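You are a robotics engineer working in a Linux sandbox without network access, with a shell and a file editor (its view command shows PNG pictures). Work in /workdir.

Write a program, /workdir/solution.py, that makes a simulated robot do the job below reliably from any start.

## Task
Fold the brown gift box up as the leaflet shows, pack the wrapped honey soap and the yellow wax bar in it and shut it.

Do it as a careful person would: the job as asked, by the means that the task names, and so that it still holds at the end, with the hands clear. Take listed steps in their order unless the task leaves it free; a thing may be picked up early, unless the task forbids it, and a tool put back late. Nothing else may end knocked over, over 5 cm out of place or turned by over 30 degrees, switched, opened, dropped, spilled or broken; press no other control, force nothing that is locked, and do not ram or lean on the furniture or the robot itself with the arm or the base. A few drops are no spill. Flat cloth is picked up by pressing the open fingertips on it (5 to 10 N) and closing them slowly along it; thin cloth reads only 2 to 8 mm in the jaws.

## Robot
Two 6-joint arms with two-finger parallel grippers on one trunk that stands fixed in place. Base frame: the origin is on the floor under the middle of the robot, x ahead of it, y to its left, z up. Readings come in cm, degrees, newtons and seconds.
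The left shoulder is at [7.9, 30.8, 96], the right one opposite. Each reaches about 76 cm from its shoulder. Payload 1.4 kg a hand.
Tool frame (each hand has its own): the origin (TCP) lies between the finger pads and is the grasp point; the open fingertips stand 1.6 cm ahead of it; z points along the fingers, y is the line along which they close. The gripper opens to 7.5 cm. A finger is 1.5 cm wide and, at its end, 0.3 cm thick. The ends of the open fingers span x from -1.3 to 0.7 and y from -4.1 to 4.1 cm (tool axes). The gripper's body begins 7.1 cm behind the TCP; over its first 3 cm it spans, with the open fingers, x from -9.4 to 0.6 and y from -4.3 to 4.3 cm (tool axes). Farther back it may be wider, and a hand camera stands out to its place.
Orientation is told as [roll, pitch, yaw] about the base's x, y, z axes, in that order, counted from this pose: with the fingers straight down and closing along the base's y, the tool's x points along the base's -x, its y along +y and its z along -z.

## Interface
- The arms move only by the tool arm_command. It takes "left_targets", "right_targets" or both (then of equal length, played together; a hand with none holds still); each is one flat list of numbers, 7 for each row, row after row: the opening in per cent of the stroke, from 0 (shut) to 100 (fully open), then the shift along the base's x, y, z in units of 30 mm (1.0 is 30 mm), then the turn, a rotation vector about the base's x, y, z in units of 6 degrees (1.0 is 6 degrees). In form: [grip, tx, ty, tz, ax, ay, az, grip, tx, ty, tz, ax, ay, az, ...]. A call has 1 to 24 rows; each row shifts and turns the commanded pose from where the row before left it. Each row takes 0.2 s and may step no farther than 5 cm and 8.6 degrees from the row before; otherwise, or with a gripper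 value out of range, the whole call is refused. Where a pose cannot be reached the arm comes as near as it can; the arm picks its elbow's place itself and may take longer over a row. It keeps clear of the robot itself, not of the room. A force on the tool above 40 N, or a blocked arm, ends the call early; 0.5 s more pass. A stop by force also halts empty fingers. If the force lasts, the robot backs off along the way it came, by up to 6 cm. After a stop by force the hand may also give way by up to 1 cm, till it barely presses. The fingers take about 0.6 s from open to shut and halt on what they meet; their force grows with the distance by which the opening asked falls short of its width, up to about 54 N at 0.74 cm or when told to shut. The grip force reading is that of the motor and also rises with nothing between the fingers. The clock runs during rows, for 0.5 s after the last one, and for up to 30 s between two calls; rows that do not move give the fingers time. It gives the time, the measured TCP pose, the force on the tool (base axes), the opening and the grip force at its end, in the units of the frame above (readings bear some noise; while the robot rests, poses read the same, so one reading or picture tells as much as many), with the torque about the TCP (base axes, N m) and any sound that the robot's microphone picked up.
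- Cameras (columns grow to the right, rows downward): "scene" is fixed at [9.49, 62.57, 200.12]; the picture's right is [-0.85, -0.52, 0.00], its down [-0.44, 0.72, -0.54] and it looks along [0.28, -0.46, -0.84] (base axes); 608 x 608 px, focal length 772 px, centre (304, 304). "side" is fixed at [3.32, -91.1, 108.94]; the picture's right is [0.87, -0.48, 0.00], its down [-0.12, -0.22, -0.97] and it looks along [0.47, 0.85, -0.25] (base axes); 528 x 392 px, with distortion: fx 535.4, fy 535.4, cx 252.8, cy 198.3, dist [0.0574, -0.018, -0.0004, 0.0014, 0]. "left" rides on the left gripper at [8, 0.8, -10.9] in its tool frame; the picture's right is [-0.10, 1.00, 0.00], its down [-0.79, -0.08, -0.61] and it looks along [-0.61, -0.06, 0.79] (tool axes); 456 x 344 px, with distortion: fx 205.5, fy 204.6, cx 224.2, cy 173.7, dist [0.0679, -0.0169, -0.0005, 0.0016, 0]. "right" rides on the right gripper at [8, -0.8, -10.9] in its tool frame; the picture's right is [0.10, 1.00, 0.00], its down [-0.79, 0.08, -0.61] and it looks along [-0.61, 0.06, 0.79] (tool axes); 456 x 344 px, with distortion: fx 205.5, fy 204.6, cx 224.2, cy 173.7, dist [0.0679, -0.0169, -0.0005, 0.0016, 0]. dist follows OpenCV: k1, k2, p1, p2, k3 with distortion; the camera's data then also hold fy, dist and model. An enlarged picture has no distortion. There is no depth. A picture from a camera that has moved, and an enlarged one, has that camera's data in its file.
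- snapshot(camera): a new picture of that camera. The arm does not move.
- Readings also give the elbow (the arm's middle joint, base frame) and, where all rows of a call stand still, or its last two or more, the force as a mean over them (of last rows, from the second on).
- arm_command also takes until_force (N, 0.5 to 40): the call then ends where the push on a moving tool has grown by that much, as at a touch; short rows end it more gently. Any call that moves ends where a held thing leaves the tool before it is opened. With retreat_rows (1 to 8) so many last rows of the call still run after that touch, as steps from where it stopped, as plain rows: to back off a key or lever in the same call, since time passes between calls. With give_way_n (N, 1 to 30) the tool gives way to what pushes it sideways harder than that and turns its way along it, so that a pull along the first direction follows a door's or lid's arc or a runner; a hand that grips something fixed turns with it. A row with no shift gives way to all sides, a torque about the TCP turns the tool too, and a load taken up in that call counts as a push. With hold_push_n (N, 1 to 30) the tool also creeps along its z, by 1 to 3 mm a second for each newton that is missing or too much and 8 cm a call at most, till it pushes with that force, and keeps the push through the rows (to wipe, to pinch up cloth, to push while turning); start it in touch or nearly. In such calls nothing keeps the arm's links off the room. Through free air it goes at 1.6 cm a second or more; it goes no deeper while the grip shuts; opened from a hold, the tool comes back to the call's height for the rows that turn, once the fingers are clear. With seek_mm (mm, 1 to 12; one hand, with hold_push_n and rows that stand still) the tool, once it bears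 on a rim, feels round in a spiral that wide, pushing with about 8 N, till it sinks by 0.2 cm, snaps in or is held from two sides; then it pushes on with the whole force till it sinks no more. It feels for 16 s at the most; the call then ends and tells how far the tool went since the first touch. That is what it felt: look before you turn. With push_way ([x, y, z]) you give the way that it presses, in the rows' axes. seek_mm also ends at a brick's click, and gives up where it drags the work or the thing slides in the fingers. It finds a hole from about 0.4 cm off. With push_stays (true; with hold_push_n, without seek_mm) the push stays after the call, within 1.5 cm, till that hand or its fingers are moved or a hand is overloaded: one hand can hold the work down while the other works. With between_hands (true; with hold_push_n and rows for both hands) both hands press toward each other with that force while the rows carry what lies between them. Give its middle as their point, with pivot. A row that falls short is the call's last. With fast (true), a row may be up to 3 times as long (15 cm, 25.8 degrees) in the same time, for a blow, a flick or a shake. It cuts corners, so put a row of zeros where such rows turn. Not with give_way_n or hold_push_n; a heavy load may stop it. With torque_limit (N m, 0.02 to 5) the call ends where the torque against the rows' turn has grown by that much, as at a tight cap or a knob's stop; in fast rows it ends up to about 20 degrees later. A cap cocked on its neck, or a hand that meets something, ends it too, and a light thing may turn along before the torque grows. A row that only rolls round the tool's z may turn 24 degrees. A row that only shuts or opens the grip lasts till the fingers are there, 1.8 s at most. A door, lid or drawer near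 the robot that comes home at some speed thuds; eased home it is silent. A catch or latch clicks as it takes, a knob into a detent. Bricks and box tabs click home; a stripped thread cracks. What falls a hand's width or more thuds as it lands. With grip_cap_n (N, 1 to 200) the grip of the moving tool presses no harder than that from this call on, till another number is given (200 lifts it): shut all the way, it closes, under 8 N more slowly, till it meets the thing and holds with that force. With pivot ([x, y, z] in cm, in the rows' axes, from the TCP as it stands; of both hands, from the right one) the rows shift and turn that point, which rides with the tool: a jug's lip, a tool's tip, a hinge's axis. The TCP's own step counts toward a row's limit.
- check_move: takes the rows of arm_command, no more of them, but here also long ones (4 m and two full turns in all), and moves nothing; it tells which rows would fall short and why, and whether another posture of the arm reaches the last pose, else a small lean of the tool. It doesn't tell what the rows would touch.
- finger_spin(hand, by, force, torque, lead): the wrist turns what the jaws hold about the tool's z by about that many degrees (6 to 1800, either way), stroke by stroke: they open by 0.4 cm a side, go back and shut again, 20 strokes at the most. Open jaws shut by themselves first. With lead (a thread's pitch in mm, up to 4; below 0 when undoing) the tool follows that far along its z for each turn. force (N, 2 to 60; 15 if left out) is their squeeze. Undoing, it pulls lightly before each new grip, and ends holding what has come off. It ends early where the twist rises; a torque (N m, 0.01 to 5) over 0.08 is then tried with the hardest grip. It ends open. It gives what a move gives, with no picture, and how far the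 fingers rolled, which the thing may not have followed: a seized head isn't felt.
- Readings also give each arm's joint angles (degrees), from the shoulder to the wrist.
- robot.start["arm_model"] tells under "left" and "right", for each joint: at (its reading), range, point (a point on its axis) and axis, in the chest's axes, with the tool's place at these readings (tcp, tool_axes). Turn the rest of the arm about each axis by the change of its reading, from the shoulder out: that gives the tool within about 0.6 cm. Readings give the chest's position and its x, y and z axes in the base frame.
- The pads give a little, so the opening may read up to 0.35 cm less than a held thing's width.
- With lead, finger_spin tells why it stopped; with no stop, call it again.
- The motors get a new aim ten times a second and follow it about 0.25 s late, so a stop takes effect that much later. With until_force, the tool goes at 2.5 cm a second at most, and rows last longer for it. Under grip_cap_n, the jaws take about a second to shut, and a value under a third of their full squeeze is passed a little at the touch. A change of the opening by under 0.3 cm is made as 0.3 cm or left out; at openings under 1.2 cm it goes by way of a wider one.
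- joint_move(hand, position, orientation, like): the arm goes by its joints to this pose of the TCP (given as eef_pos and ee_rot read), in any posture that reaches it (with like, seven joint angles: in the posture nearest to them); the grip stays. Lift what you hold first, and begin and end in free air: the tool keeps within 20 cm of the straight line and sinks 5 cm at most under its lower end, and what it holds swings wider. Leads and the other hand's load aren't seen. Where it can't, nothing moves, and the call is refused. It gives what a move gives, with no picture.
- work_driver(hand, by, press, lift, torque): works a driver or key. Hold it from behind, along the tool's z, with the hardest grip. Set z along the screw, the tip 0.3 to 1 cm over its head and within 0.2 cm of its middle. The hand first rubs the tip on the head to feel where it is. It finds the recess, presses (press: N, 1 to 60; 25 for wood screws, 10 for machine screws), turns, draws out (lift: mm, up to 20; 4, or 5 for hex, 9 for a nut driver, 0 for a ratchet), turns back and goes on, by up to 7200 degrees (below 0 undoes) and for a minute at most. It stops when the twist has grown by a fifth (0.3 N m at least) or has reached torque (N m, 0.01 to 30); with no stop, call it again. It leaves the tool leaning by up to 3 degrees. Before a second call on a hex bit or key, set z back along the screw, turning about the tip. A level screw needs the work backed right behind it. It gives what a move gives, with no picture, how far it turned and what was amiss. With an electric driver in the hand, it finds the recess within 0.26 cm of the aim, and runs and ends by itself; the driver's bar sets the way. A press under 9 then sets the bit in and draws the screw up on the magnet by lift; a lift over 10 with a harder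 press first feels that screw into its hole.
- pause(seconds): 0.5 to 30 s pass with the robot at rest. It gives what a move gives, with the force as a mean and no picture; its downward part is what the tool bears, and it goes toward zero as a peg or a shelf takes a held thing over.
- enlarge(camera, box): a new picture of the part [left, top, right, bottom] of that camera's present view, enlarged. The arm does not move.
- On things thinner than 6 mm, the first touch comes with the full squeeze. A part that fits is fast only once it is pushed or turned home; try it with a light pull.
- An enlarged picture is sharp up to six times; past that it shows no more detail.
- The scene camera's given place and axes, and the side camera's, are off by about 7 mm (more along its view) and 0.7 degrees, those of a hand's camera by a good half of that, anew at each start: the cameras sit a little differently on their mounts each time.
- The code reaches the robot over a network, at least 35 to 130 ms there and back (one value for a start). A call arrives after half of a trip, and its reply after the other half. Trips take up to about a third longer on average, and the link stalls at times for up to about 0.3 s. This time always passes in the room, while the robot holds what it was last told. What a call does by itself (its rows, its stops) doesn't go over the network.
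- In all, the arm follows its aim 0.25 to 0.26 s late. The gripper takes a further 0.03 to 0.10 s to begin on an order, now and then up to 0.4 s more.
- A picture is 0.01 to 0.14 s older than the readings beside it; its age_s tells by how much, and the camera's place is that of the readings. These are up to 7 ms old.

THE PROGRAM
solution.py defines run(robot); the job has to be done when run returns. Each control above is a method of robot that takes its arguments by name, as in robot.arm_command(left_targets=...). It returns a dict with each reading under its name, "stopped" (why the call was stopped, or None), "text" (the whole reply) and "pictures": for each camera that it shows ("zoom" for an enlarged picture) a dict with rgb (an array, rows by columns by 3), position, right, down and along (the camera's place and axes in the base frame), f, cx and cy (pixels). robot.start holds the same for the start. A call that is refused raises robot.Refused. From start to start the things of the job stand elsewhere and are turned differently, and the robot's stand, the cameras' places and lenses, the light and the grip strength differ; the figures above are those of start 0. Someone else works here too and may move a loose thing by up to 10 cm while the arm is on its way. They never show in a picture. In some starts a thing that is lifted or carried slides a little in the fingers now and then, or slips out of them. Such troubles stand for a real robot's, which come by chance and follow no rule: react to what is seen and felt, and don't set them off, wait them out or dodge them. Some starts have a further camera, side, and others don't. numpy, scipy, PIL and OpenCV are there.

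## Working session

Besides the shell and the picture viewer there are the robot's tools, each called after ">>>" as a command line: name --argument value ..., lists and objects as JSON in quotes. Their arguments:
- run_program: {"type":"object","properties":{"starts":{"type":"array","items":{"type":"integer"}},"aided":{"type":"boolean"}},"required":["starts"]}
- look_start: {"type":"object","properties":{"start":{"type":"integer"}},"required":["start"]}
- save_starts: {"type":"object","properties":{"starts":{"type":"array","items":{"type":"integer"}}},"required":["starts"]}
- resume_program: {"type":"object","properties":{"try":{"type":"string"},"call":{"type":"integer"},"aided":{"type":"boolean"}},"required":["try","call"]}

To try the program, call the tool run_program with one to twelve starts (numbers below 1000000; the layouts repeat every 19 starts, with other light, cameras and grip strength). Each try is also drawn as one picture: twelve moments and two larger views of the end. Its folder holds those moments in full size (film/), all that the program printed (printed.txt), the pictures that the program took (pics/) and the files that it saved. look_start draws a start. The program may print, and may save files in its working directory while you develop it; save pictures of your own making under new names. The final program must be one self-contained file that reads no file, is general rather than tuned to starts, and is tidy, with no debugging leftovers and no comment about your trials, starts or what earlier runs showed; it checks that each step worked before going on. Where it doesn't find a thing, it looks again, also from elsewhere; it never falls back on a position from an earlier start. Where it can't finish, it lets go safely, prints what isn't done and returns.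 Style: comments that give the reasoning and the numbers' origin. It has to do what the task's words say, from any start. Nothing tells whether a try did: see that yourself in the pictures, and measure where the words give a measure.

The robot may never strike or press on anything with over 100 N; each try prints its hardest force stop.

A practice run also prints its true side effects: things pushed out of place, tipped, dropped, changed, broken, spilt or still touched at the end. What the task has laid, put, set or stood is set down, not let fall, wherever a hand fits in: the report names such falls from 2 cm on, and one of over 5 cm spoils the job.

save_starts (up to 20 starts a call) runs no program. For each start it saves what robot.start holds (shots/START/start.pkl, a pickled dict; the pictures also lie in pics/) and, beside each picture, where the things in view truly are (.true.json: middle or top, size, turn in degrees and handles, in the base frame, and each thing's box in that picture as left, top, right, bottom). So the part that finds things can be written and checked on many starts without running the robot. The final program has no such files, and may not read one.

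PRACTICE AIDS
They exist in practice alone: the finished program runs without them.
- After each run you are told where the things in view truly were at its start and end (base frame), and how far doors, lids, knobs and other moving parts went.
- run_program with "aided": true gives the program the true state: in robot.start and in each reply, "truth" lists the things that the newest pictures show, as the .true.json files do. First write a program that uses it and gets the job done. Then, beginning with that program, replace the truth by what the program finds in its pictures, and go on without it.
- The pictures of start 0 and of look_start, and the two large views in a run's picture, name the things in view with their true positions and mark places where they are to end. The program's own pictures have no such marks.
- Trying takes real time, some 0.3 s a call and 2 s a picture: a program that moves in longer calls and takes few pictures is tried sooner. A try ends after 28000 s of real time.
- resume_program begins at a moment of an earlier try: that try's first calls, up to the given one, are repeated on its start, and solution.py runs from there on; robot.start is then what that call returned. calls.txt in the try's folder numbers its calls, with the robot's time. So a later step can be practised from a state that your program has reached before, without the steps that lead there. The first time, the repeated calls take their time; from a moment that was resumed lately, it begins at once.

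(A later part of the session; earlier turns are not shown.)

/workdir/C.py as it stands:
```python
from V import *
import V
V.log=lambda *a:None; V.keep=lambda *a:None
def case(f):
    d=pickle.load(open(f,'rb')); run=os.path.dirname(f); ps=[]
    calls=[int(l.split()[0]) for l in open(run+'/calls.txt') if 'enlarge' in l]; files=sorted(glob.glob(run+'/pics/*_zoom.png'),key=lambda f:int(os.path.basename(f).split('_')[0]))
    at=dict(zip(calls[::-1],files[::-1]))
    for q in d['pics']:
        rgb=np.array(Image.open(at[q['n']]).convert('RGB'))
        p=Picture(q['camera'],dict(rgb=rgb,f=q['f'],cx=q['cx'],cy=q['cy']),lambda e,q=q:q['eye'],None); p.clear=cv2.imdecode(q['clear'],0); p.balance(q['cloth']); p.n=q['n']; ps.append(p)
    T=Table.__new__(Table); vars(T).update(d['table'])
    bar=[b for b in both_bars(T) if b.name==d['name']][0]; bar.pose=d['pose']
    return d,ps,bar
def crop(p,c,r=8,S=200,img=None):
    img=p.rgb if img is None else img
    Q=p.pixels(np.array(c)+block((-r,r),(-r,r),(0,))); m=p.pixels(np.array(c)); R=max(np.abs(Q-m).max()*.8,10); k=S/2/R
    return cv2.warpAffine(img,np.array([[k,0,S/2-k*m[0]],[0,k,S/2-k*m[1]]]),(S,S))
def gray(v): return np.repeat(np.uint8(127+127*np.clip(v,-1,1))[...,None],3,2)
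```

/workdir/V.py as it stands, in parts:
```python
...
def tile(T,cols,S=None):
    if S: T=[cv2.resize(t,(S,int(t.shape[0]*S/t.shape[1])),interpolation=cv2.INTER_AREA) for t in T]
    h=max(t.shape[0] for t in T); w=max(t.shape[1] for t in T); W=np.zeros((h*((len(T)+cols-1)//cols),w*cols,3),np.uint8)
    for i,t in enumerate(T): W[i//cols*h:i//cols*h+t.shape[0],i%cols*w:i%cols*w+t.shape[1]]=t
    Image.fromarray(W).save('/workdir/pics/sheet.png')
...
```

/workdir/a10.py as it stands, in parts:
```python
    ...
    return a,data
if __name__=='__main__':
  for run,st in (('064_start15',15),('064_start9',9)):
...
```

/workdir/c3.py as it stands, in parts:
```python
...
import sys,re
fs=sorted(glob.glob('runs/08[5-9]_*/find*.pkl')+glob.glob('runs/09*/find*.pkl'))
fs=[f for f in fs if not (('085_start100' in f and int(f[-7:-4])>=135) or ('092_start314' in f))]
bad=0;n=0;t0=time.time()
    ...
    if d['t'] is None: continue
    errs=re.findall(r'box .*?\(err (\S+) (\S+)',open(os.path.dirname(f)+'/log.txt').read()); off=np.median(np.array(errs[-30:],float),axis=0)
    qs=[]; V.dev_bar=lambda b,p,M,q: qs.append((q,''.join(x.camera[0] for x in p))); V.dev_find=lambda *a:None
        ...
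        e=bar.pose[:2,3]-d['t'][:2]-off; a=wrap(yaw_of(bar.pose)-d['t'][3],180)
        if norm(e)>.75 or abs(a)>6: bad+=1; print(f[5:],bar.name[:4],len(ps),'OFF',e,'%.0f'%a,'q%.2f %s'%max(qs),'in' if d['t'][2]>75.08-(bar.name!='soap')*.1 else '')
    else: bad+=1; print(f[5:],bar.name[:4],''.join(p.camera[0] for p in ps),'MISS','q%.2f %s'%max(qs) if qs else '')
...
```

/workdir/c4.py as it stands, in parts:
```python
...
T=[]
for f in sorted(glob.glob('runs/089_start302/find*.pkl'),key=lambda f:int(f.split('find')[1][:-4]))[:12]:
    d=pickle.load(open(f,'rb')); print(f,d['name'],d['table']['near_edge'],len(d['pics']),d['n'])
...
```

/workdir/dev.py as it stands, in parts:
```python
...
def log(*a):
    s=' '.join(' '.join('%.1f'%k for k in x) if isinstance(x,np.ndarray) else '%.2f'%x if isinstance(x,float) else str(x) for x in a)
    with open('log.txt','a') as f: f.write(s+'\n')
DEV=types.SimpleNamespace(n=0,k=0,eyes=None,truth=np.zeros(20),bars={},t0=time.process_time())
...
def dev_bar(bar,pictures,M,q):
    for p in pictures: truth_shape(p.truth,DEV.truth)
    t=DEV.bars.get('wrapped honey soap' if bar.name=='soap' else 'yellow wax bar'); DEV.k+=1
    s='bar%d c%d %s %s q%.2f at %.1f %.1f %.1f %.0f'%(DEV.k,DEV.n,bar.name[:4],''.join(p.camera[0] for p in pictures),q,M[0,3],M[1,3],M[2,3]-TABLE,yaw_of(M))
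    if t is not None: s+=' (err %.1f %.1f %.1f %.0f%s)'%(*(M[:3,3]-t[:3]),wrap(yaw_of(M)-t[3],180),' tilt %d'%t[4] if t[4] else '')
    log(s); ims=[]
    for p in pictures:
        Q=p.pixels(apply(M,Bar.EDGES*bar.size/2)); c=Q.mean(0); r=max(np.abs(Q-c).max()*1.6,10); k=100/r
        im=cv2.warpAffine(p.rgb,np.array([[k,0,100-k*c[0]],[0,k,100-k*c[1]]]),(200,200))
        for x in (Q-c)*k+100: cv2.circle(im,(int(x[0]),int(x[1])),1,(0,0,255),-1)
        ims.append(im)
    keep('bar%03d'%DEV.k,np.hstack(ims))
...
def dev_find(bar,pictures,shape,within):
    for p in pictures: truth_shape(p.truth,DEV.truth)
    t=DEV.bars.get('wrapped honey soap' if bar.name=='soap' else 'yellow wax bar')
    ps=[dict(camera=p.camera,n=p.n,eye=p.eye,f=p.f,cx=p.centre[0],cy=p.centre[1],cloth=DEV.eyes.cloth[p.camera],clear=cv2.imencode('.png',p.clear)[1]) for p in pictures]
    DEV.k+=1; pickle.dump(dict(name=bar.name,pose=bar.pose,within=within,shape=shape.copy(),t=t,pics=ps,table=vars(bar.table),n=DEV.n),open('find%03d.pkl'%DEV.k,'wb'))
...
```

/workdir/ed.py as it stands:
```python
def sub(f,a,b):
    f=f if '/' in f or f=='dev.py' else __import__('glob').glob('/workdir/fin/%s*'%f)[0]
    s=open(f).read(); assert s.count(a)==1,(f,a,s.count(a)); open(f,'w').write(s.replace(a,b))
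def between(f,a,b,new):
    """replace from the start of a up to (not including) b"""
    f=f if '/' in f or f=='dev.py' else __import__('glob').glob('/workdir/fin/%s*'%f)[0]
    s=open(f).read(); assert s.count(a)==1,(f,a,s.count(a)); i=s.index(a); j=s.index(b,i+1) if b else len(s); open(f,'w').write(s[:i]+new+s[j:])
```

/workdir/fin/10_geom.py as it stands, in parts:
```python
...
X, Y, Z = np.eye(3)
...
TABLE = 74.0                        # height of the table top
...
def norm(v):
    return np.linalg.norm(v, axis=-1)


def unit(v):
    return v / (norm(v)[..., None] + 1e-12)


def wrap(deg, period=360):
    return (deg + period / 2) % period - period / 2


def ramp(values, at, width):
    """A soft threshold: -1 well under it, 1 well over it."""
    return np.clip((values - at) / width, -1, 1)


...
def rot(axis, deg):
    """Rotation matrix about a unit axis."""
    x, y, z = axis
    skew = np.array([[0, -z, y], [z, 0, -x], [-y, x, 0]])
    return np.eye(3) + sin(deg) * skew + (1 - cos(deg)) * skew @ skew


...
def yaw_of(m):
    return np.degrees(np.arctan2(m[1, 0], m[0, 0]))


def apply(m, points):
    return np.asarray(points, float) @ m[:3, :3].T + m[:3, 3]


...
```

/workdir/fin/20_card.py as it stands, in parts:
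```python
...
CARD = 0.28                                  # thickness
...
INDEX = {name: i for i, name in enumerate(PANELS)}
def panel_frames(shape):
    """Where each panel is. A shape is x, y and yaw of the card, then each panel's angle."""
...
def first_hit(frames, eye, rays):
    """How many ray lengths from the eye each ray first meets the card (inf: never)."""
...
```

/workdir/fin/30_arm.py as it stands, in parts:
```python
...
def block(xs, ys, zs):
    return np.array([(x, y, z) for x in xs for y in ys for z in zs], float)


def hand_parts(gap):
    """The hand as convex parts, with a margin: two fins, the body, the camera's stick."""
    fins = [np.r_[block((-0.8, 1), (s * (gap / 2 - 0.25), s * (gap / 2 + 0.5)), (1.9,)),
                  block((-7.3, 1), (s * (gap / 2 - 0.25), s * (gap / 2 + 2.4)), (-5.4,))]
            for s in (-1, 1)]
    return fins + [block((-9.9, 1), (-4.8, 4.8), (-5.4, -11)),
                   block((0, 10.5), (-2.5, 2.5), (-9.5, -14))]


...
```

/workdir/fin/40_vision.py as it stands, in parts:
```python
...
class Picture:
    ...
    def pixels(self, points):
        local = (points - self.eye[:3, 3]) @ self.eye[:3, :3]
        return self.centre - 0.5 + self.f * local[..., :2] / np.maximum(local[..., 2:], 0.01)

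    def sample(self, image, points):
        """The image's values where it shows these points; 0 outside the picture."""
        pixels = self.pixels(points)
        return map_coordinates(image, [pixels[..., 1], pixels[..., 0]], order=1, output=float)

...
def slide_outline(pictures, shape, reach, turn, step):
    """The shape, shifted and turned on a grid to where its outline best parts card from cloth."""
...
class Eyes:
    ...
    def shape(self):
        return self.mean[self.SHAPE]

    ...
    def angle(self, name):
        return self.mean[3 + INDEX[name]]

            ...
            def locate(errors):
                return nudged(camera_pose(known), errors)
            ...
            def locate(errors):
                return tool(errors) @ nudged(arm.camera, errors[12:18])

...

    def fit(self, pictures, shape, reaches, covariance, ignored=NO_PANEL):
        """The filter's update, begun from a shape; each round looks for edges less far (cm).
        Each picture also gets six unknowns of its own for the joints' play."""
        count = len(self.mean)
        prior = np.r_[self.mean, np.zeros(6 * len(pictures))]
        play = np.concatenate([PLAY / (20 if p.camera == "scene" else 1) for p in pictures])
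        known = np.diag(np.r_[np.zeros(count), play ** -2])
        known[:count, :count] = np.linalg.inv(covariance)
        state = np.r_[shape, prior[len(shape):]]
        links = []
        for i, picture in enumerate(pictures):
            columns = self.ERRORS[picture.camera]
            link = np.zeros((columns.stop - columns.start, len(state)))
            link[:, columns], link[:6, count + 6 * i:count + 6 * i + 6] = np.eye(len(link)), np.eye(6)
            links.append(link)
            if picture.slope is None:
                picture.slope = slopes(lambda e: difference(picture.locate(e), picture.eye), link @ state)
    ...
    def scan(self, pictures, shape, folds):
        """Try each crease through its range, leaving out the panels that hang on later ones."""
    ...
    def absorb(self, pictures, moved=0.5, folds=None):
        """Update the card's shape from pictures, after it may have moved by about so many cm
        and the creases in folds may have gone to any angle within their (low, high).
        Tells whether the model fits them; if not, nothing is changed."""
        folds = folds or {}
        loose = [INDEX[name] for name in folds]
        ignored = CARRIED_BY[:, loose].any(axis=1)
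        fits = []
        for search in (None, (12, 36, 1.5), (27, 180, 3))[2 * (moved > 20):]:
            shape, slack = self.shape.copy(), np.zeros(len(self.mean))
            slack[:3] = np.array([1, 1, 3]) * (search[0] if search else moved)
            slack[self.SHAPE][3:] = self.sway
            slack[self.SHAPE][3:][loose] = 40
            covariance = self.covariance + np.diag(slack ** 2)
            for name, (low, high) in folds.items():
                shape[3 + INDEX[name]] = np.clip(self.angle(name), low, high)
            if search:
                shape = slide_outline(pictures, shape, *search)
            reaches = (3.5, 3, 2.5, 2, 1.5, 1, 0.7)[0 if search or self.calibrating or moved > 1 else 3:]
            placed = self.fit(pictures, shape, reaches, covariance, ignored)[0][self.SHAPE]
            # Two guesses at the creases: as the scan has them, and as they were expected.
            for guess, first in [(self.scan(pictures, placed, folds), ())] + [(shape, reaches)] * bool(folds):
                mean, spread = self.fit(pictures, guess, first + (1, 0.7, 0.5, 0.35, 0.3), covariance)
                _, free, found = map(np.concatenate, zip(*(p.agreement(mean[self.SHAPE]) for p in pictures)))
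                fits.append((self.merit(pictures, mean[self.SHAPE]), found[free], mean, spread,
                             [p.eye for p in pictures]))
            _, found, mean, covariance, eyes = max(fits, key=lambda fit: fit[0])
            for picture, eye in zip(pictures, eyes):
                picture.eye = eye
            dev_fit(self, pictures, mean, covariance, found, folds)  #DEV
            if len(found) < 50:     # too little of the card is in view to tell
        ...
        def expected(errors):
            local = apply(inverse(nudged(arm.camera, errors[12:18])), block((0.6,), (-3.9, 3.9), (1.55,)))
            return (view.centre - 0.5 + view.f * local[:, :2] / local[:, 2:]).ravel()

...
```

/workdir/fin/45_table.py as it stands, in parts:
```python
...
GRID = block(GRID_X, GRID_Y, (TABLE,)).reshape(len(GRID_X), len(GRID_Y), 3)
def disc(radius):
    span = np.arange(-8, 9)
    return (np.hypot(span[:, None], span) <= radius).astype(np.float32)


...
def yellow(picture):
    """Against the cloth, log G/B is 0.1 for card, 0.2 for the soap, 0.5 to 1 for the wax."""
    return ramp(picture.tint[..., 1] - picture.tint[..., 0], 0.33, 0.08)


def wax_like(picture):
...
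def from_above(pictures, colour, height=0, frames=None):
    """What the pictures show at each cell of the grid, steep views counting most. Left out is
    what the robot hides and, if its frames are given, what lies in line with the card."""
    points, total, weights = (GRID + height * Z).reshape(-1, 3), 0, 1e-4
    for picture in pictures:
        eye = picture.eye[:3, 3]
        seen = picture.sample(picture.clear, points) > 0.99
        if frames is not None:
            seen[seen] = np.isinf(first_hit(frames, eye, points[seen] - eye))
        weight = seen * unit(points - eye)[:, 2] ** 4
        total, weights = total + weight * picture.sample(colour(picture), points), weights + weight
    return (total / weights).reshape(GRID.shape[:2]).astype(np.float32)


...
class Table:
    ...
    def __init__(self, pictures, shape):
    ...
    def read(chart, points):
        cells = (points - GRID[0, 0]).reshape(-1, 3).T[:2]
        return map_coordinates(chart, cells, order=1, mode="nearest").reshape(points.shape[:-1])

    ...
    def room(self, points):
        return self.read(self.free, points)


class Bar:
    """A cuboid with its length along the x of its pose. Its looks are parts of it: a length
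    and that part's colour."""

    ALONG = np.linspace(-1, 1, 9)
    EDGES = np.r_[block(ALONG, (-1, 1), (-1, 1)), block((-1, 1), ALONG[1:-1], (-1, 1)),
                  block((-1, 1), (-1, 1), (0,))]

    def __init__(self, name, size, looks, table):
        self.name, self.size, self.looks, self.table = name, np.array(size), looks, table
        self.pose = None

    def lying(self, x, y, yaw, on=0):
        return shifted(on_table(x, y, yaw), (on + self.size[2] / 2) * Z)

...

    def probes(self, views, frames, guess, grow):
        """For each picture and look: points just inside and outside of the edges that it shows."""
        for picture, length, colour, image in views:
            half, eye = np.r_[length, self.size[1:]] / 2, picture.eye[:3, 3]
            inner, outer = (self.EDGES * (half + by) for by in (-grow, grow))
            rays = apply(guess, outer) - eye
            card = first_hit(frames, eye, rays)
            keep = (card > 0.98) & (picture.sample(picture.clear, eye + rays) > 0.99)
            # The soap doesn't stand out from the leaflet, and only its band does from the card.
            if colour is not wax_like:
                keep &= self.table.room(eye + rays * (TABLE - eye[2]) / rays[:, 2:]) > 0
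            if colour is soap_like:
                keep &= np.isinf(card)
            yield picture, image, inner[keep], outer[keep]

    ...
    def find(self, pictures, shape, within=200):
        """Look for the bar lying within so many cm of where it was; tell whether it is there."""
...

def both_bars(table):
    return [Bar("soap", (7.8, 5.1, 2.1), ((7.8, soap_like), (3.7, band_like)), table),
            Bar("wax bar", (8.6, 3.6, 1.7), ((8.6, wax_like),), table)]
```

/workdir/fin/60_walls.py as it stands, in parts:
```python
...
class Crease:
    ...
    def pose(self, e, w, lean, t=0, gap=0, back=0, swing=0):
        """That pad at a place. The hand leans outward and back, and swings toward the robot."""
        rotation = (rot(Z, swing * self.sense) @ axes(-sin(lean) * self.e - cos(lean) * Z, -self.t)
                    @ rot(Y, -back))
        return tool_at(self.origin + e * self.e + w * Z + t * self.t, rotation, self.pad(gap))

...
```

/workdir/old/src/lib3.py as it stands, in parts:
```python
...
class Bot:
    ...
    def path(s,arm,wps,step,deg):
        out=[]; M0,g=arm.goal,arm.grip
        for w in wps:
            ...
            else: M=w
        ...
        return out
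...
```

View /workdir/pics/sheet.png

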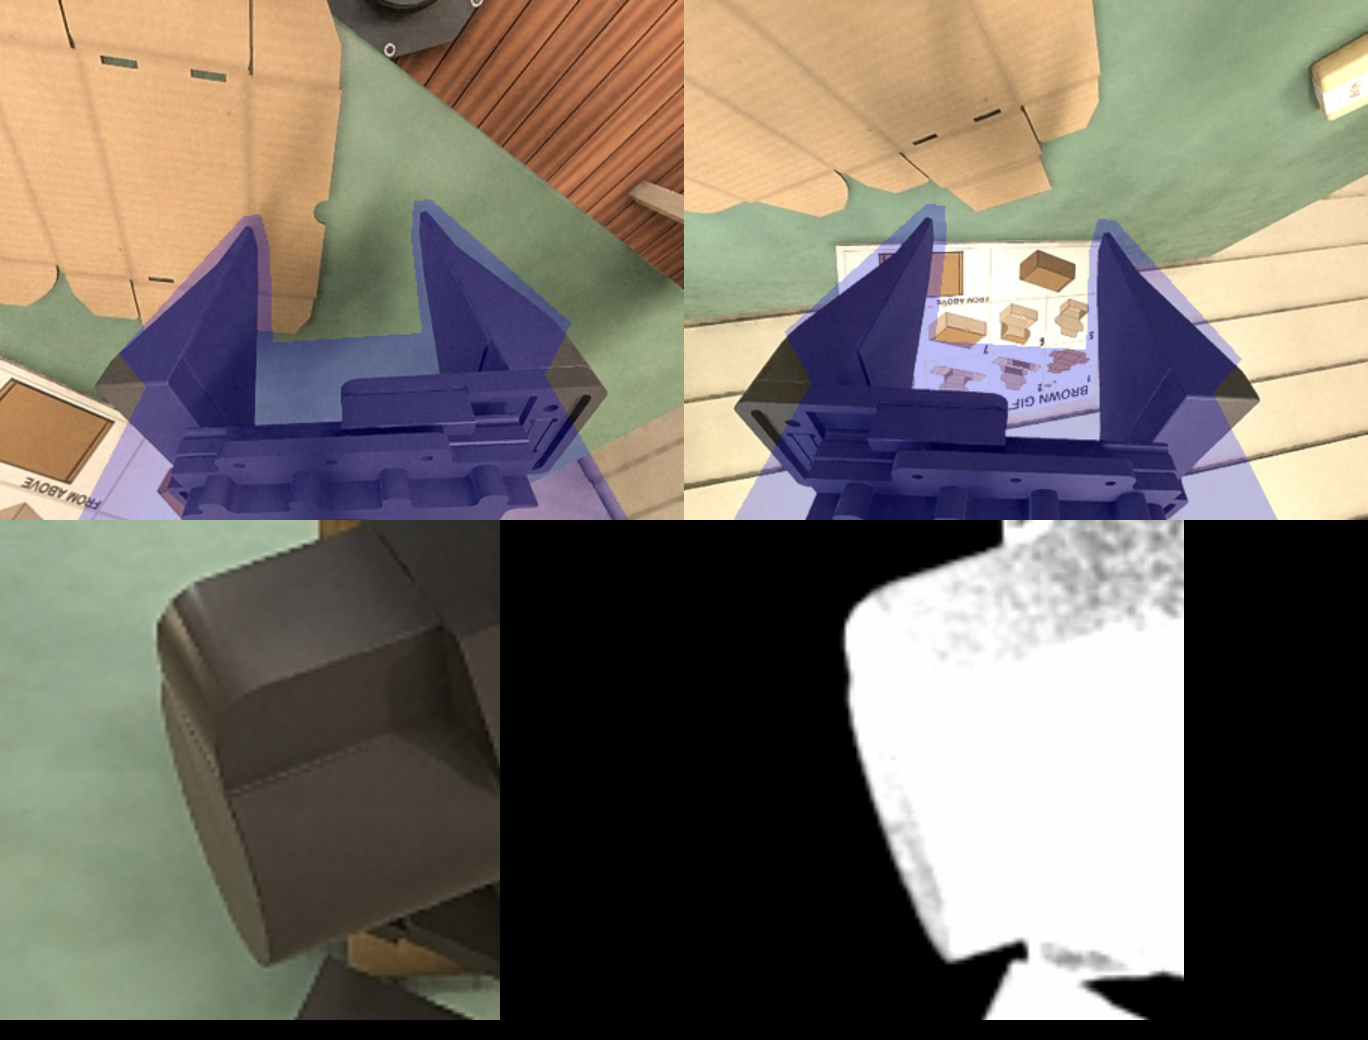

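```bash
cd /workdir; python3 - <<'E'
from ed import *
# carry the camera errors from the coarse fit into the fine one
sub('40','''    def fit(self, pictures, shape, reaches, covariance, ignored=NO_PANEL):
        """The filter's update, begun from a shape; each round looks for edges less far (cm).''','''    def relocate(self, pictures):
        """Place pictures as well as the cameras are known now."""
        for picture in pictures:
            picture.eye = picture.locate(self.mean[self.ERRORS[picture.camera]])

    def fit(self, pictures, guess, reaches, covariance, ignored=NO_PANEL):
        """The filter's update, begun from a guess; each round looks for edges less far (cm).''')
sub('40',"state = np.r_[shape, prior[len(shape):]]","state = np.r_[guess, prior[count:]]")
between('40','            shape, slack = self.shape.copy(), np.zeros(len(self.mean))','                mean, spread = self.fit(pictures, guess','''            start, slack = self.mean.copy(), np.zeros(len(self.mean))
            slack[:3] = np.array([1, 1, 3]) * (search[0] if search else moved)
            slack[self.SHAPE][3:] = self.sway
            slack[self.SHAPE][3:][loose] = 40
            covariance = self.covariance + np.diag(slack ** 2)
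            for name, (low, high) in folds.items():
                start[3 + INDEX[name]] = np.clip(self.angle(name), low, high)
            if search:
                self.relocate(pictures)
                start[self.SHAPE] = slide_outline(pictures, start[self.SHAPE], *search)
            reaches = (3.5, 3, 2.5, 2, 1.5, 1, 0.7)[0 if search or self.calibrating or moved > 1 else 3:]
            placed = self.fit(pictures, start, reaches, covariance, ignored)[0]
            placed[self.SHAPE] = self.scan(pictures, placed[self.SHAPE], folds)
            # Two guesses at the creases: as the scan has them, and as they were expected.
            for guess, first in [(placed, ())] + [(start, reaches)] * bool(folds):
''')
sub('50','''    for picture in pictures:
        picture.eye = picture.locate(eyes.mean[eyes.ERRORS[picture.camera]])
''','''    eyes.relocate(pictures)
''')
sub('30','''block((-7.3, 1), (s * (gap / 2 - 0.25), s * (gap / 2 + 2.4)), (-5.4,))]''','''block((-7.3, 1), (s * (gap / 2 - 0.25), s * (gap / 2 + 2.4)), (-5.4, -7.6))]''')
sub('45','''    """Against the cloth, log G/B is 0.1 for card, 0.2 for the soap, 0.5 to 1 for the wax."""
    return ramp(picture.tint[..., 1] - picture.tint[..., 0], 0.33, 0.08)''','''    """Against the cloth, log G/B is 0.1 for card, 0.2 for the soap, 0.5 to 1 for the wax.
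    In the box's shade, lit by the card around it, card reads up to 0.5 and the wax near 1."""
    shade = np.clip(4.9 - picture.light, 0, 1.6)
    return ramp(picture.tint[..., 1] - picture.tint[..., 0], 0.33 + 0.22 * shade, 0.08)''')
E
cat > d5.py <<'E'
# candidates of all saved finds with their features
from C import *
import re,sys
from multiprocessing import Pool
def files():
    fs=sorted(glob.glob('runs/08[5-9]_*/find*.pkl')+glob.glob('runs/09*/find*.pkl')+glob.glob('runs/1*/find*.pkl'))
    return [f for f in fs if not (('085_start100' in f and int(f[-7:-4])>=135) or '092_start314' in f or ('089_start302' in f and int(f[-7:-4])>84))]
def one(f):
    d,ps,bar=case(f)
    if d['t'] is None: return None
    errs=re.findall(r'box .*?\(err (\S+) (\S+)',open(os.path.dirname(f)+'/log.txt').read()); off=np.median(np.array(errs[-30:],float),axis=0)
    C=[]
    def note(b,p,M,q): C.append((q,''.join(x.camera[0] for x in p),M[:2,3]-d['t'][:2]-off,wrap(yaw_of(M)-d['t'][3],180)))
    V.dev_bar=note; V.dev_find=lambda *a:None
    ok=bar.find(ps,d['shape'],d['within'])
    e=(bar.pose[:2,3]-d['t'][:2]-off,wrap(yaw_of(bar.pose)-d['t'][3],180)) if ok else None
    return f,bar.name[:4],len(ps),e,C,d['t'][2]>75.08-(bar.name!='soap')*.1
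if __name__=='__main__':
    t0=time.time(); R=[r for r in Pool(os.cpu_count()).map(one,files(),4) if r]
    right=[];wrong=[];E={}
    for f,n,k,e,C,inside in R:
        for q,c,dp,da in C: (right if norm(dp)<1.8 and abs(da)<15 else wrong if norm(dp)>2.5 or abs(da)>25 else []).append((q,f[5:],n,c))
        if e is None: print(f[5:],n,k,'MISS',' '.join('%.2f%s%s'%(q,c,'*' if norm(dp)<1.8 and abs(da)<15 else '') for q,c,dp,da in C),'in'*bool(inside))
        else:
            E.setdefault((n,bool(inside)),[]).append((norm(e[0]),abs(e[1])))
            if norm(e[0])>1.1 or abs(e[1])>6: print(f[5:],n,k,'OFF',e[0],'%.0f'%e[1],'q%.2f %s'%max(C,key=lambda c:c[0])[:2],'in'*bool(inside))
    print('right low',[('%.2f'%r[0],r[1][:-4],r[2],r[3]) for r in sorted(right)[:10]]); print('wrong high',[('%.2f'%r[0],r[1][:-4],r[2],r[3]) for r in sorted(wrong)[::-1][:10]])
    print('right q',np.percentile([r[0] for r in right],[2,10,50]))
    for k,v in E.items(): print(k,len(v),np.percentile(v,[50,90],axis=0).T.ravel())
    print(len(R),time.time()-t0)
E
nproc; OMP_NUM_THREADS=1 python3 d5.py
```

```text
2
085_start100/find043.pkl wax  1 OFF [-0.46 -0.44] 6 q0.82 s 
085_start214/find124.pkl wax  1 MISS 0.00r 0.00r 0.00r in
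085_start214/find130.pkl wax  1 MISS 0.00r 0.00r 0.00r 0.00r in
085_start214/find135.pkl wax  1 MISS 0.00r 0.00r in
089_start305/find106.pkl wax  3 OFF [1.73 0.22] 10 q0.82 srl in
089_start310/find109.pkl wax  3 OFF [-0.05 -0.45] -6 q0.85 rl in
092_start100/find101.pkl soap 3 OFF [0.49 1.79] -2 q0.73 rls in
092_start302/find032.pkl wax  25 MISS 0.59rrl* 0.52rll 0.32rlr 0.60rrl 0.20rll 
092_start302/find038.pkl wax  1 MISS 0.62l* 0.54l 0.41l 0.60l 0.43l 
092_start302/find044.pkl wax  1 MISS 0.59s 0.00s 0.00s 
092_start302/find047.pkl wax  2 OFF [ 6.77 35.16] 43 q0.76 ls 
092_start302/find057.pkl wax  1 MISS 0.00r 
092_start302/find059.pkl wax  1 MISS  
092_start302/find145.pkl wax  1 MISS 0.56r 0.00r in
092_start302/find150.pkl wax  1 MISS 0.00l 0.00l 0.00l in
092_start302/find156.pkl wax  1 MISS 0.00s 0.00s in
092_start302/find160.pkl wax  2 OFF [-1.97 -3.9 ] 22 q0.66 l in
092_start302/find164.pkl soap 3 OFF [0.22 0.37] -10 q0.90 slr in
092_start302/find170.pkl soap 1 MISS 0.00l 0.00l 0.00l 0.00l 0.26l in
092_start302/find176.pkl soap 1 OFF [ 13.09 -18.01] 52 q0.85 s in
092_start302/find179.pkl wax  3 MISS 0.13lrs 0.04lrs 0.10slr 0.22slr 0.07slr in
092_start302/find187.pkl soap 1 MISS 0.00l 0.00l in
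092_start302/find189.pkl soap 1 OFF [16.39 -3.4 ] 55 q0.87 s in
092_start302/find192.pkl wax  3 MISS 0.13srl 0.12slr 0.25slr* 0.00srl 0.00lsr in
092_start302/find202.pkl soap 1 MISS 0.00r 0.00r* in
092_start302/find205.pkl soap 1 OFF [ 9.6  -0.57] -77 q0.83 s in
092_start302/find217.pkl soap 1 MISS 0.00l 0.00l 0.00l in
092_start302/find221.pkl soap 1 OFF [ 3.79 12.21] 55 q0.79 s in
092_start302/find224.pkl soap 1 MISS 0.00r in
092_start302/find226.pkl soap 1 OFF [ -7.53 -23.05] -68 q0.81 s in
092_start311/find098.pkl soap 3 OFF [ 0.17 -0.16] -7 q0.86 lr in
092_start312/find102.pkl wax  3 OFF [ 0.43 -0.67] -14 q0.68 srl in
092_start315/find112.pkl wax  3 OFF [ 1.74 -0.3 ] 4 q0.71 srl in
092_start316/find105.pkl wax  1 OFF [-1.35 -0.3 ] 0 q1.00 r 
092_start318/find096.pkl wax  1 OFF [ 1.4  -0.25] 0 q0.81 r 
right low [('0.00', '092_start302/find202', 'soap', 'r'), ('0.25', '092_start302/find192', 'wax ', 'slr'), ('0.56', '092_start312/find102', 'wax ', 'srl'), ('0.59', '092_start302/find032', 'wax ', 'rrl'), ('0.61', '092_start317/find089', 'soap', 'slr'), ('0.62', '092_start302/find038', 'wax ', 'l'), ('0.63', '092_start315/find112', 'wax ', 'srl'), ('0.63', '092_start312/find102', 'wax ', 'srl'), ('0.63', '092_start315/find112', 'wax ', 'srl'), ('0.64', '089_start306/find100', 'soap', 'srl')]
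wrong high [('0.87', '092_start302/find189', 'soap', 's'), ('0.85', '092_start302/find176', 'soap', 's'), ('0.83', '092_start302/find205', 'soap', 's'), ('0.81', '092_start302/find226', 'soap', 's'), ('0.80', '092_start302/find205', 'soap', 's'), ('0.79', '092_start302/find221', 'soap', 's'), ('0.76', '092_start302/find221', 'soap', 's'), ('0.76', '092_start302/find047', 'wax ', 'ls'), ('0.76', '092_start302/find135', 'soap', 'srl'), ('0.75', '089_start304/find114', 'wax ', 'srl')]
right q [0.63 0.76 0.9 ]
('soap', False) 108 [0.35 0.67 1.   2.2 ]
('wax ', False) 122 [0.4  0.6  0.6  1.58]
('soap', True) 62 [0.3  0.58 1.8  7.06]
('wax ', True) 34 [0.2  0.96 1.8  5.74]
344 59.379632234573364
```

```bash
cd /workdir; cat > d2.py <<'E'
from C import *
import sys
T=[]
for f in sys.argv[1:]:
    d,ps,bar=case('runs/%s.pkl'%f); c=np.r_[d['t'][:2],75]
    ps=sorted(ps,key=lambda p:(p.sample(p.clear,c[None])[0]<.5,norm(p.eye[:3,3]-c)/p.f))[:3]
    for p in ps:
        T+=[crop(p,c,8,220),crop(p,c,8,220,gray(bar.looks[-1][1](p)*p.clear))]
tile(T,6)
E
python3 d2.py 089_start305/find106 092_start312/find102 092_start315/find112 092_start100/find101 089_start304/find114
```

```text
(no output)
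```

View /workdir/pics/sheet.png

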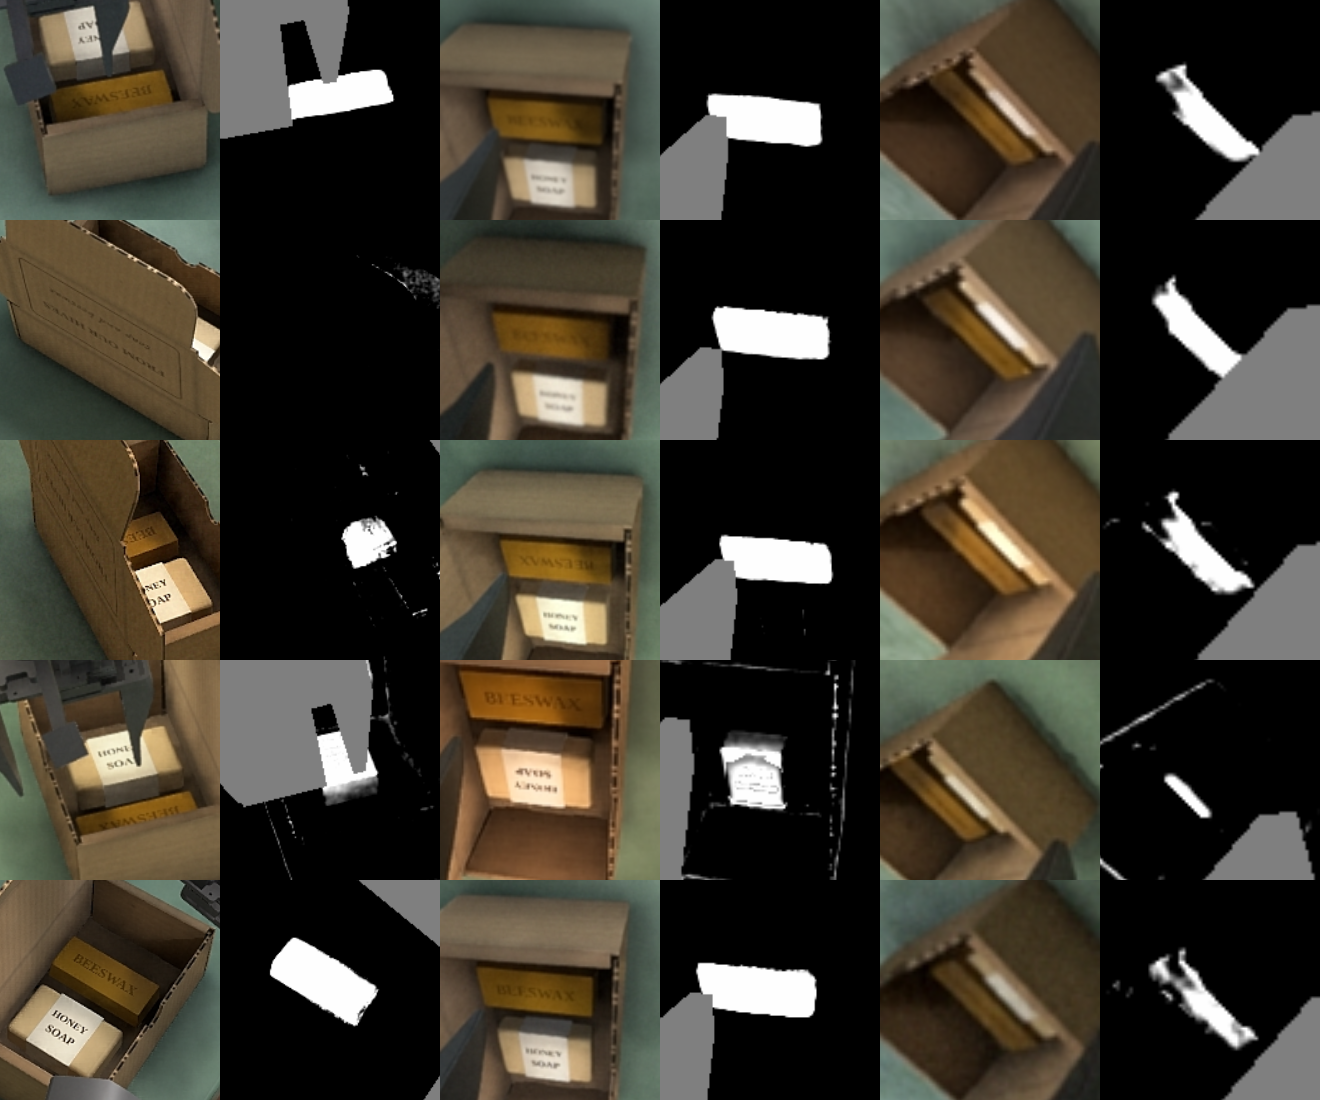

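```bash
cd /workdir; grep -n "EDGES\|ALONG" fin/* dev.py | cut -c1-120; python3 - <<'E'
from ed import *
between('45','''    ALONG = np.linspace(-1, 1, 9)''','    def __init__(self, name, size, looks, table):','''    # Lines of sight are laid through these points around it, one to each 0.2 square cm.
    PATCH = block(*[np.arange(-8, 8.1, 0.45)] * 2, (0,)) @ rot(Z, 20)
    PATCH = PATCH[norm(PATCH) < 8]

''')
between('45','    def probes(self, views, frames, guess, grow):','def both_bars(table):','''    def sights(self, pictures, frames, spot, colour):
        """Lines of sight around a spot: their origins and directions, how far they run till
        they meet the card, how like the colour they look, and how much they count."""
        rows = []
        for picture in pictures:
            eye, points = picture.eye[:3, 3], spot + self.PATCH
            rays = unit(points - eye)
            depth = first_hit(frames, eye, rays)
            keep = picture.sample(picture.clear, points) > 0.99
            # The soap doesn't stand out from the leaflet, and only its band does from the card.
            if colour is not wax_like:
                keep &= self.table.room(eye + rays * (TABLE - eye[2]) / rays[:, 2:]) > 0
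            if colour is soap_like:
                keep &= np.isinf(depth)
            # Flat views count less, as do those with fewer than 6 pixels to a cm.
            weight = rays[:, 2] ** 2 * min(picture.f / norm(spot - eye) / 6, 1)
            rows.append(np.c_[np.tile(eye, (len(rays), 1)), rays, depth,
                              picture.sample(colour(picture), points), weight][keep])
        return np.concatenate(rows).astype(np.float32)

    def cover(self, places, sights, length, grow=0):
        """[place, sight]: does the line meet the bar, so placed, before it meets the card?"""
        half, enter, leave = np.r_[length, self.size[1:]] / 2 + grow, -np.inf, sights[:, 6]
        for i in range(3):
            axis = places[:, :3, i].astype(np.float32)
            slope = axis @ sights[:, 3:6].T + 1e-9
            middle = ((axis * places[:, :3, 3]).sum(axis=1, keepdims=True) - axis @ sights[:, :3].T) / slope
            span = half[i] / np.abs(slope)
            enter, leave = np.maximum(enter, middle - span), np.minimum(leave, middle + span)
        return np.clip((leave - enter) / 0.5 + 0.5, 0, 1)

    def fit(self, pictures, frames, spot):
        """The pose near a spot in which the bar's outline takes in most of its colours, and
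        how well it parts them from the rest (0 to 1)."""
        views = [(length, self.sights(pictures, frames, spot, colour)) for length, colour in self.looks]
        place, turns = pose(position=spot), (0, 45, 90, 135)
        for step, sparse in ((1, 5), (0.6, 3), (0.25, 1), (0.1, 1)):
            # A turn of 12 degrees moves the bar's end by about 1 cm.
            trials = np.array([place @ pose(rot(Z, deg + 12 * turn), (x, y, 0)) for deg in turns
                               for x, y, turn in block(*[step * np.arange(-2, 3)] * 3)])
            scores = sum(self.cover(trials, sights[::sparse], length) @ sights[::sparse, 7:].prod(axis=1)
                         for length, sights in views)
            place, turns = trials[scores.argmax()], (0,)
        qualities = []
        for length, sights in views:
            core, skin, around = (self.cover(place[None], sights, length, grow)[0] * sights[:, 8]
                                  for grow in (-0.2, 0.3, 1))
            alike, rim = sights[:, 7] > 0, around - skin
            # Count a look if a fair part of its top is seen, and of what lies around it.
            if min(core.sum(), rim.sum()) > 0.3 * length * self.size[1]:
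                qualities.append(core @ alike / core.sum() - rim @ alike / rim.sum())
            elif length == self.looks[-1][0]:
                return place, 0
        return place, min(qualities)

    def find(self, pictures, shape, within=200):
        """Look for the bar lying within so many cm of where it was; tell whether it is there."""
        dev_find(self, pictures, shape, within)  #DEV
        frames, mark = panel_frames(shape), 0
        ring = disc(7.5) - disc(6)
        for _, colour in self.looks:
            chart = from_above(pictures, colour, self.size[2] / 2, frames if colour is soap_like else None)
            mark = (mark + cv2.filter2D(chart, -1, disc(1.5) / disc(1.5).sum())
                    - 2 * cv2.filter2D(np.maximum(chart, 0), -1, ring / ring.sum()))
        mark[(self.table.edge < 4) | (self.table.free < 2) | (GRID[..., 0] > 80)] = -9
        if self.pose is not None:
            mark[norm(GRID - self.pose[:3, 3]) > within] = -9
        needed, found = 0.6, False
        for _ in range(5):
            spot = GRID[np.unravel_index(mark.argmax(), mark.shape)]
            mark[norm(GRID - spot) < 4] = -9
            on_card = np.isfinite(first_hit(frames[:1], spot + Z, -Z[None]))[0]
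            spot = self.lying(*spot[:2], 0, on_card * CARD)[:3, 3]
            # The three pictures that show the spot best: unhidden, and large.
            shown = {p: p.sample(p.clear, spot + block((-3, 0, 3), (-3, 0, 3), (0,))).mean() for p in pictures}
            near = sorted((p for p in pictures if shown[p] > 0.3),
                          key=lambda p: (shown[p] < 0.7, norm(p.eye[:3, 3] - spot) / p.f))[:3]
            if near and needed < 0.8:
                fitted, quality = self.fit(near, frames, spot)
                dev_bar(self, near, fitted, quality)  #DEV
                if quality > needed:
                    self.pose, needed, found = fitted, quality, True
        return found


''')
sub('dev.py','Bar.EDGES*bar.size/2','np.r_[block(np.linspace(-1,1,9),(-1,1),(-1,1)),block((-1,1),np.linspace(-1,1,7),(-1,1))]*bar.size/2')
E
OMP_NUM_THREADS=1 python3 d5.py
```

```text
fin/45_table.py:107:    ALONG = np.linspace(-1, 1, 9)
fin/45_table.py:108:    EDGES = np.r_[block(ALONG, (-1, 1), (-1, 1)), block((-1, 1), ALONG[1:-1], (-1, 1)),
fin/45_table.py:126:            inner, outer = (self.EDGES * (half + by) for by in (-grow, grow))
dev.py:71:        Q=p.pixels(apply(M,Bar.EDGES*bar.size/2)); c=Q.mean(0); r=max(np.abs(Q-c).max()*1.6,10); k=100/r
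085_start214/find124.pkl wax  1 MISS 0.00r 0.00r 0.00r in
085_start214/find130.pkl wax  1 OFF [ 3.11 -1.72] -83 q0.83 r in
085_start214/find135.pkl wax  1 OFF [ 3.   -1.68] -78 q0.81 r in
089_start306/find100.pkl soap 3 OFF [0.13 1.4 ] 1 q0.86 rls in
089_start307/find091.pkl soap 3 OFF [ 0.35 -0.4 ] -22 q0.84 lr in
089_start310/find094.pkl soap 1 MISS 0.57l* 0.00l 
092_start302/find044.pkl wax  1 MISS 0.00s 0.00s 0.00s 
092_start302/find047.pkl wax  2 MISS 0.22l 0.43ls 0.00s 0.32sl 0.26l 
092_start302/find057.pkl wax  1 MISS  
092_start302/find059.pkl wax  1 MISS  
092_start302/find145.pkl wax  1 OFF [3.25 2.63] -34 q0.68 r in
092_start302/find150.pkl wax  1 MISS 0.00l 0.00l in
092_start302/find156.pkl wax  1 MISS 0.00s 0.00s 0.00s in
092_start302/find160.pkl wax  2 OFF [ 0.21 -0.39] -11 q0.74 l in
092_start302/find170.pkl soap 1 MISS 0.00l 0.00l 0.00l 0.00l in
092_start302/find176.pkl soap 1 OFF [ 13.03 -17.22] 51 q0.67 s in
092_start302/find179.pkl wax  3 MISS 0.00lrs 0.00lrs -0.08slr 0.00slr 0.00slr in
092_start302/find187.pkl soap 1 MISS 0.00l in
092_start302/find189.pkl soap 1 OFF [15.21 -5.39] 1 q0.79 s in
092_start302/find192.pkl wax  3 MISS 0.00srl 0.34slr 0.00slr* 0.00srl 0.00lsr in
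092_start302/find202.pkl soap 1 MISS 0.00r 0.00r in
092_start302/find205.pkl soap 1 MISS 0.55s 0.52s 0.18s 0.15s 0.10s in
092_start302/find209.pkl wax  3 OFF [ 0.28 -1.25] 3 q0.78 slr in
092_start302/find217.pkl soap 1 OFF [ 1.84 -2.46] -32 q0.69 l in
092_start302/find221.pkl soap 1 MISS -0.00s 0.25s 0.16s 0.11s 0.11s in
092_start302/find224.pkl soap 1 MISS 0.00r in
092_start302/find226.pkl soap 1 OFF [ -7.93 -23.02] 79 q0.64 s in
092_start312/find096.pkl soap 3 OFF [0.51 0.93] 72 q0.77 srl in
092_start315/find097.pkl soap 1 MISS 0.56l* 
092_start316/find105.pkl wax  1 OFF [-1.12 -0.31] -1 q1.00 r 
092_start318/find108.pkl wax  3 OFF [0.05 0.24] 8 q0.82 rls in
right low [('0.00', '092_start302/find192', 'wax ', 'slr'), ('0.56', '092_start315/find097', 'soap', 'l'), ('0.57', '089_start310/find094', 'soap', 'l'), ('0.71', '092_start315/find099', 'soap', 'l'), ('0.71', '089_start311/find135', 'wax ', 'r'), ('0.72', '092_start315/find095', 'soap', 'l'), ('0.72', '089_start311/find135', 'wax ', 'r'), ('0.72', '089_start305/find026', 'soap', 'sll'), ('0.72', '085_start103/find096', 'soap', 'l'), ('0.72', '092_start315/find095', 'soap', 'l')]
wrong high [('0.83', '085_start214/find130', 'wax ', 'r'), ('0.81', '085_start214/find135', 'wax ', 'r'), ('0.79', '089_start306/find100', 'soap', 'srl'), ('0.79', '092_start302/find189', 'soap', 's'), ('0.77', '092_start312/find096', 'soap', 'srl'), ('0.76', '085_start100/find108', 'soap', 'lr'), ('0.71', '092_start302/find209', 'wax ', 'slr'), ('0.69', '092_start302/find217', 'soap', 'l'), ('0.68', '092_start302/find145', 'wax ', 'r'), ('0.67', '092_start302/find176', 'soap', 's')]
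right q [0.72 0.76 0.9 ]
('soap', False) 106 [0.31 0.57 0.4  1.3 ]
('wax ', False) 123 [0.39 0.56 0.8  1.76]
('soap', True) 61 [0.44 1.09 1.2  3.8 ]
('wax ', True) 37 [0.24 0.96 1.2  9.6 ]
344 42.77182912826538
```

```bash
cd /workdir; cat > d6.py <<'E'
from C import *
import sys
T=[]
E=np.r_[block(np.linspace(-1,1,15),(-1,1),(-1,1)),block((-1,1),np.linspace(-1,1,9),(-1,1))]
for f in sys.argv[1:]:
    d,ps,bar=case('runs/%s.pkl'%f); c=np.r_[d['t'][:2],75]; C=[]
    V.dev_bar=lambda b,p,M,q:C.append((q,p,M)); V.dev_find=lambda *a:None
    bar.find(ps,d['shape'],d['within']); q,near,M=max(C,key=lambda c:c[0]); print(f,[('%.2f'%c[0],(c[2][:2,3]-d['t'][:2]).round(1)) for c in C])
    for k in range(3):
        if k>=len(near): T+=[np.zeros((230,230,3),np.uint8)]*2; continue
        p=near[k]; L,col=bar.looks[-1]
        for im in (p.rgb,gray(col(p)*p.clear)):
            Q=p.pixels(c+block((-8,8),(-8,8),(0,))); m=p.pixels(c); R=max(np.abs(Q-m).max()*.8,10); s=115/R
            im=cv2.warpAffine(im,np.array([[s,0,115-s*m[0]],[0,s,115-s*m[1]]]),(230,230))
            for x in (p.pixels(apply(M,E*np.r_[L,bar.size[1:]]/2))-m)*s+115: cv2.circle(im,(int(x[0]),int(x[1])),1,(255,0,0),-1)
            T.append(im)
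tile(T,6)
E
python3 d6.py 089_start306/find100 089_start307/find091 092_start312/find096 092_start315/find097 092_start318/find108 085_start214/find130
```

```text
089_start306/find100 [('0.79', array([-0.9,  1.4])), ('0.86', array([-0.7,  1.7]))]
089_start307/find091 [('0.33', array([ 5. , -9.1])), ('0.84', array([ 0.4, -0.2]))]
092_start312/find096 [('0.77', array([0.2, 0.9])), ('0.42', array([-1.8,  0.8])), ('0.47', array([-1.2, -1.3])), ('-0.02', array([-3. , -9.5])), ('0.57', array([-1.1,  0.2]))]
092_start315/find097 [('0.56', array([-0.9,  0.6]))]
092_start318/find108 [('0.82', array([-0.7,  0.2]))]
085_start214/find130 [('0.83', array([ 3.8, -1.9]))]
```

View /workdir/pics/sheet.png

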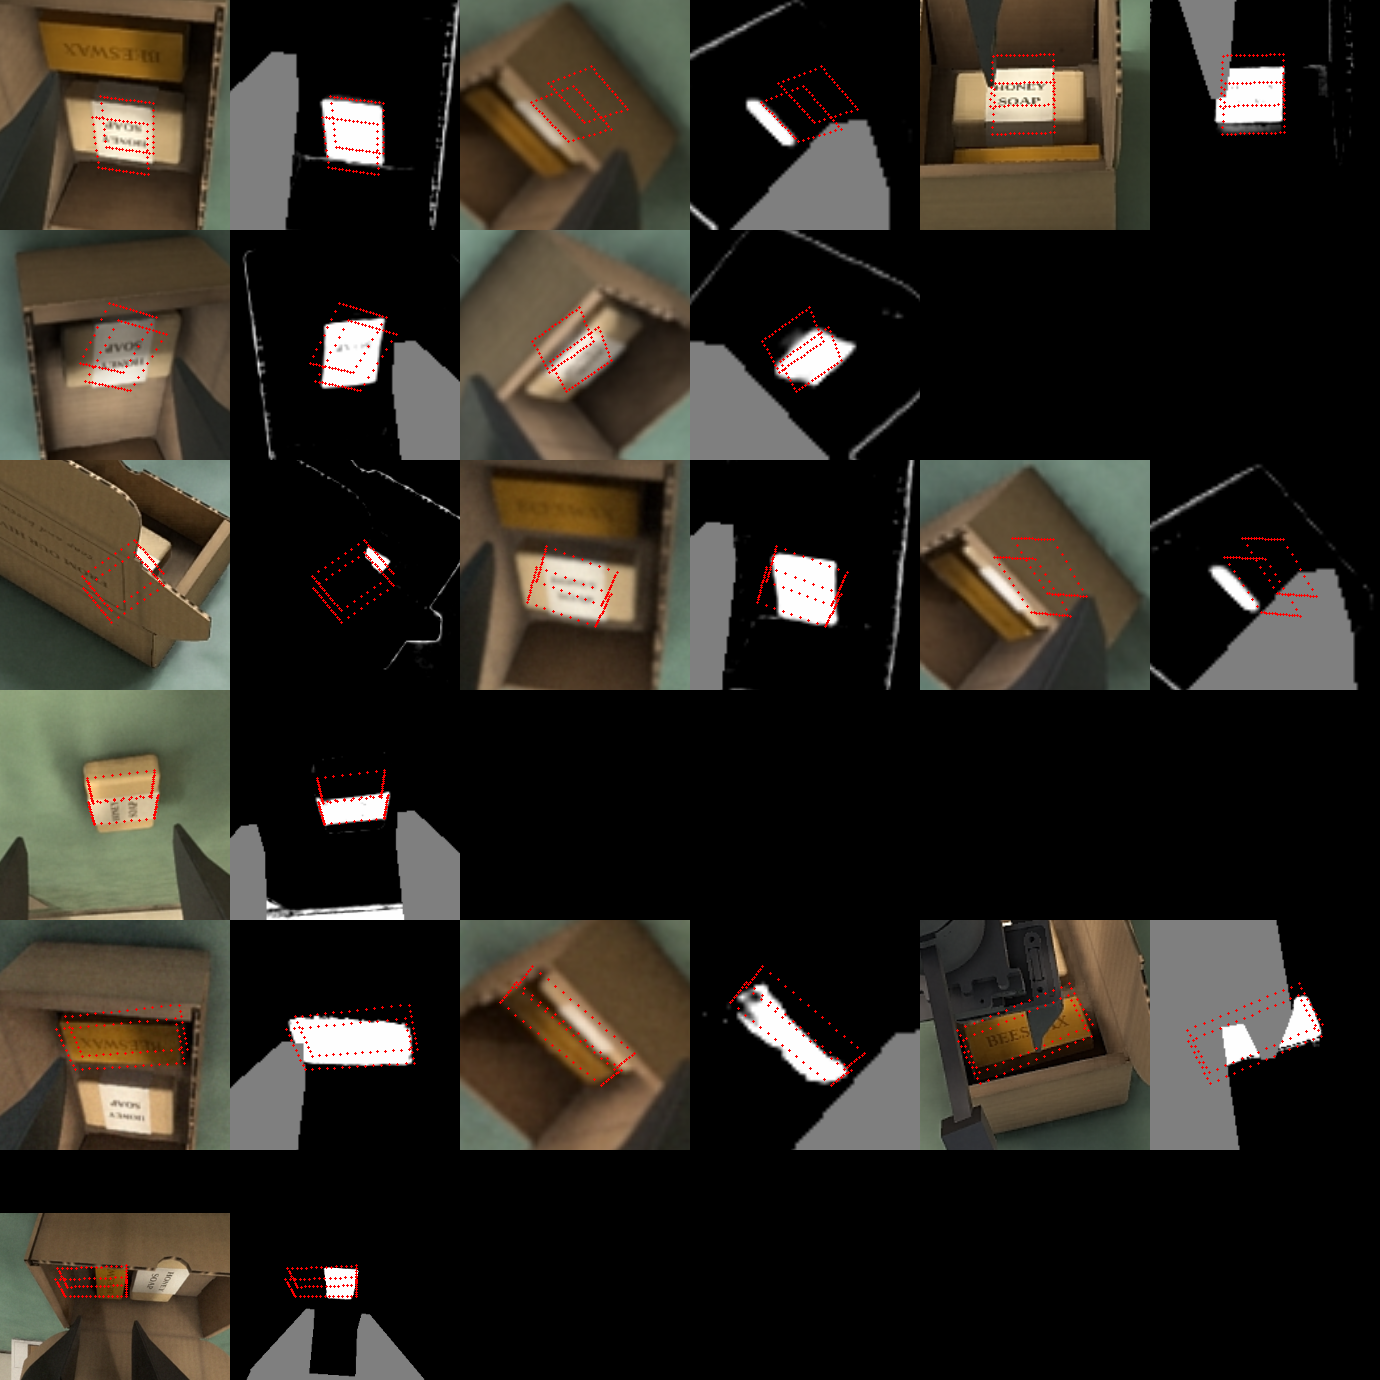

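```bash
cd /workdir; cat > d4.py <<'E'
from C import *
T=[]
for f,i in (('092_start302/find205',0),('092_start315/find030',0),('092_start318/find030',0),('092_start313/find030',0),('092_start317/find030',0),('092_start312/find030',0)):
    g=sorted(glob.glob('runs/'+f.split('/')[0]+'/find*.pkl'))[0] if f.endswith('030') else 'runs/'+f+'.pkl'
    d,ps,bar=case(g); p=[p for p in ps if p.camera=='scene'][-1]
    im=p.rgb.copy(); im[p.clear==0]=im[p.clear==0]//4*3+np.array([0,0,60],np.uint8); T.append(im)
tile(T,3,560)
E
python3 d4.py
```

```text
(no output)
```

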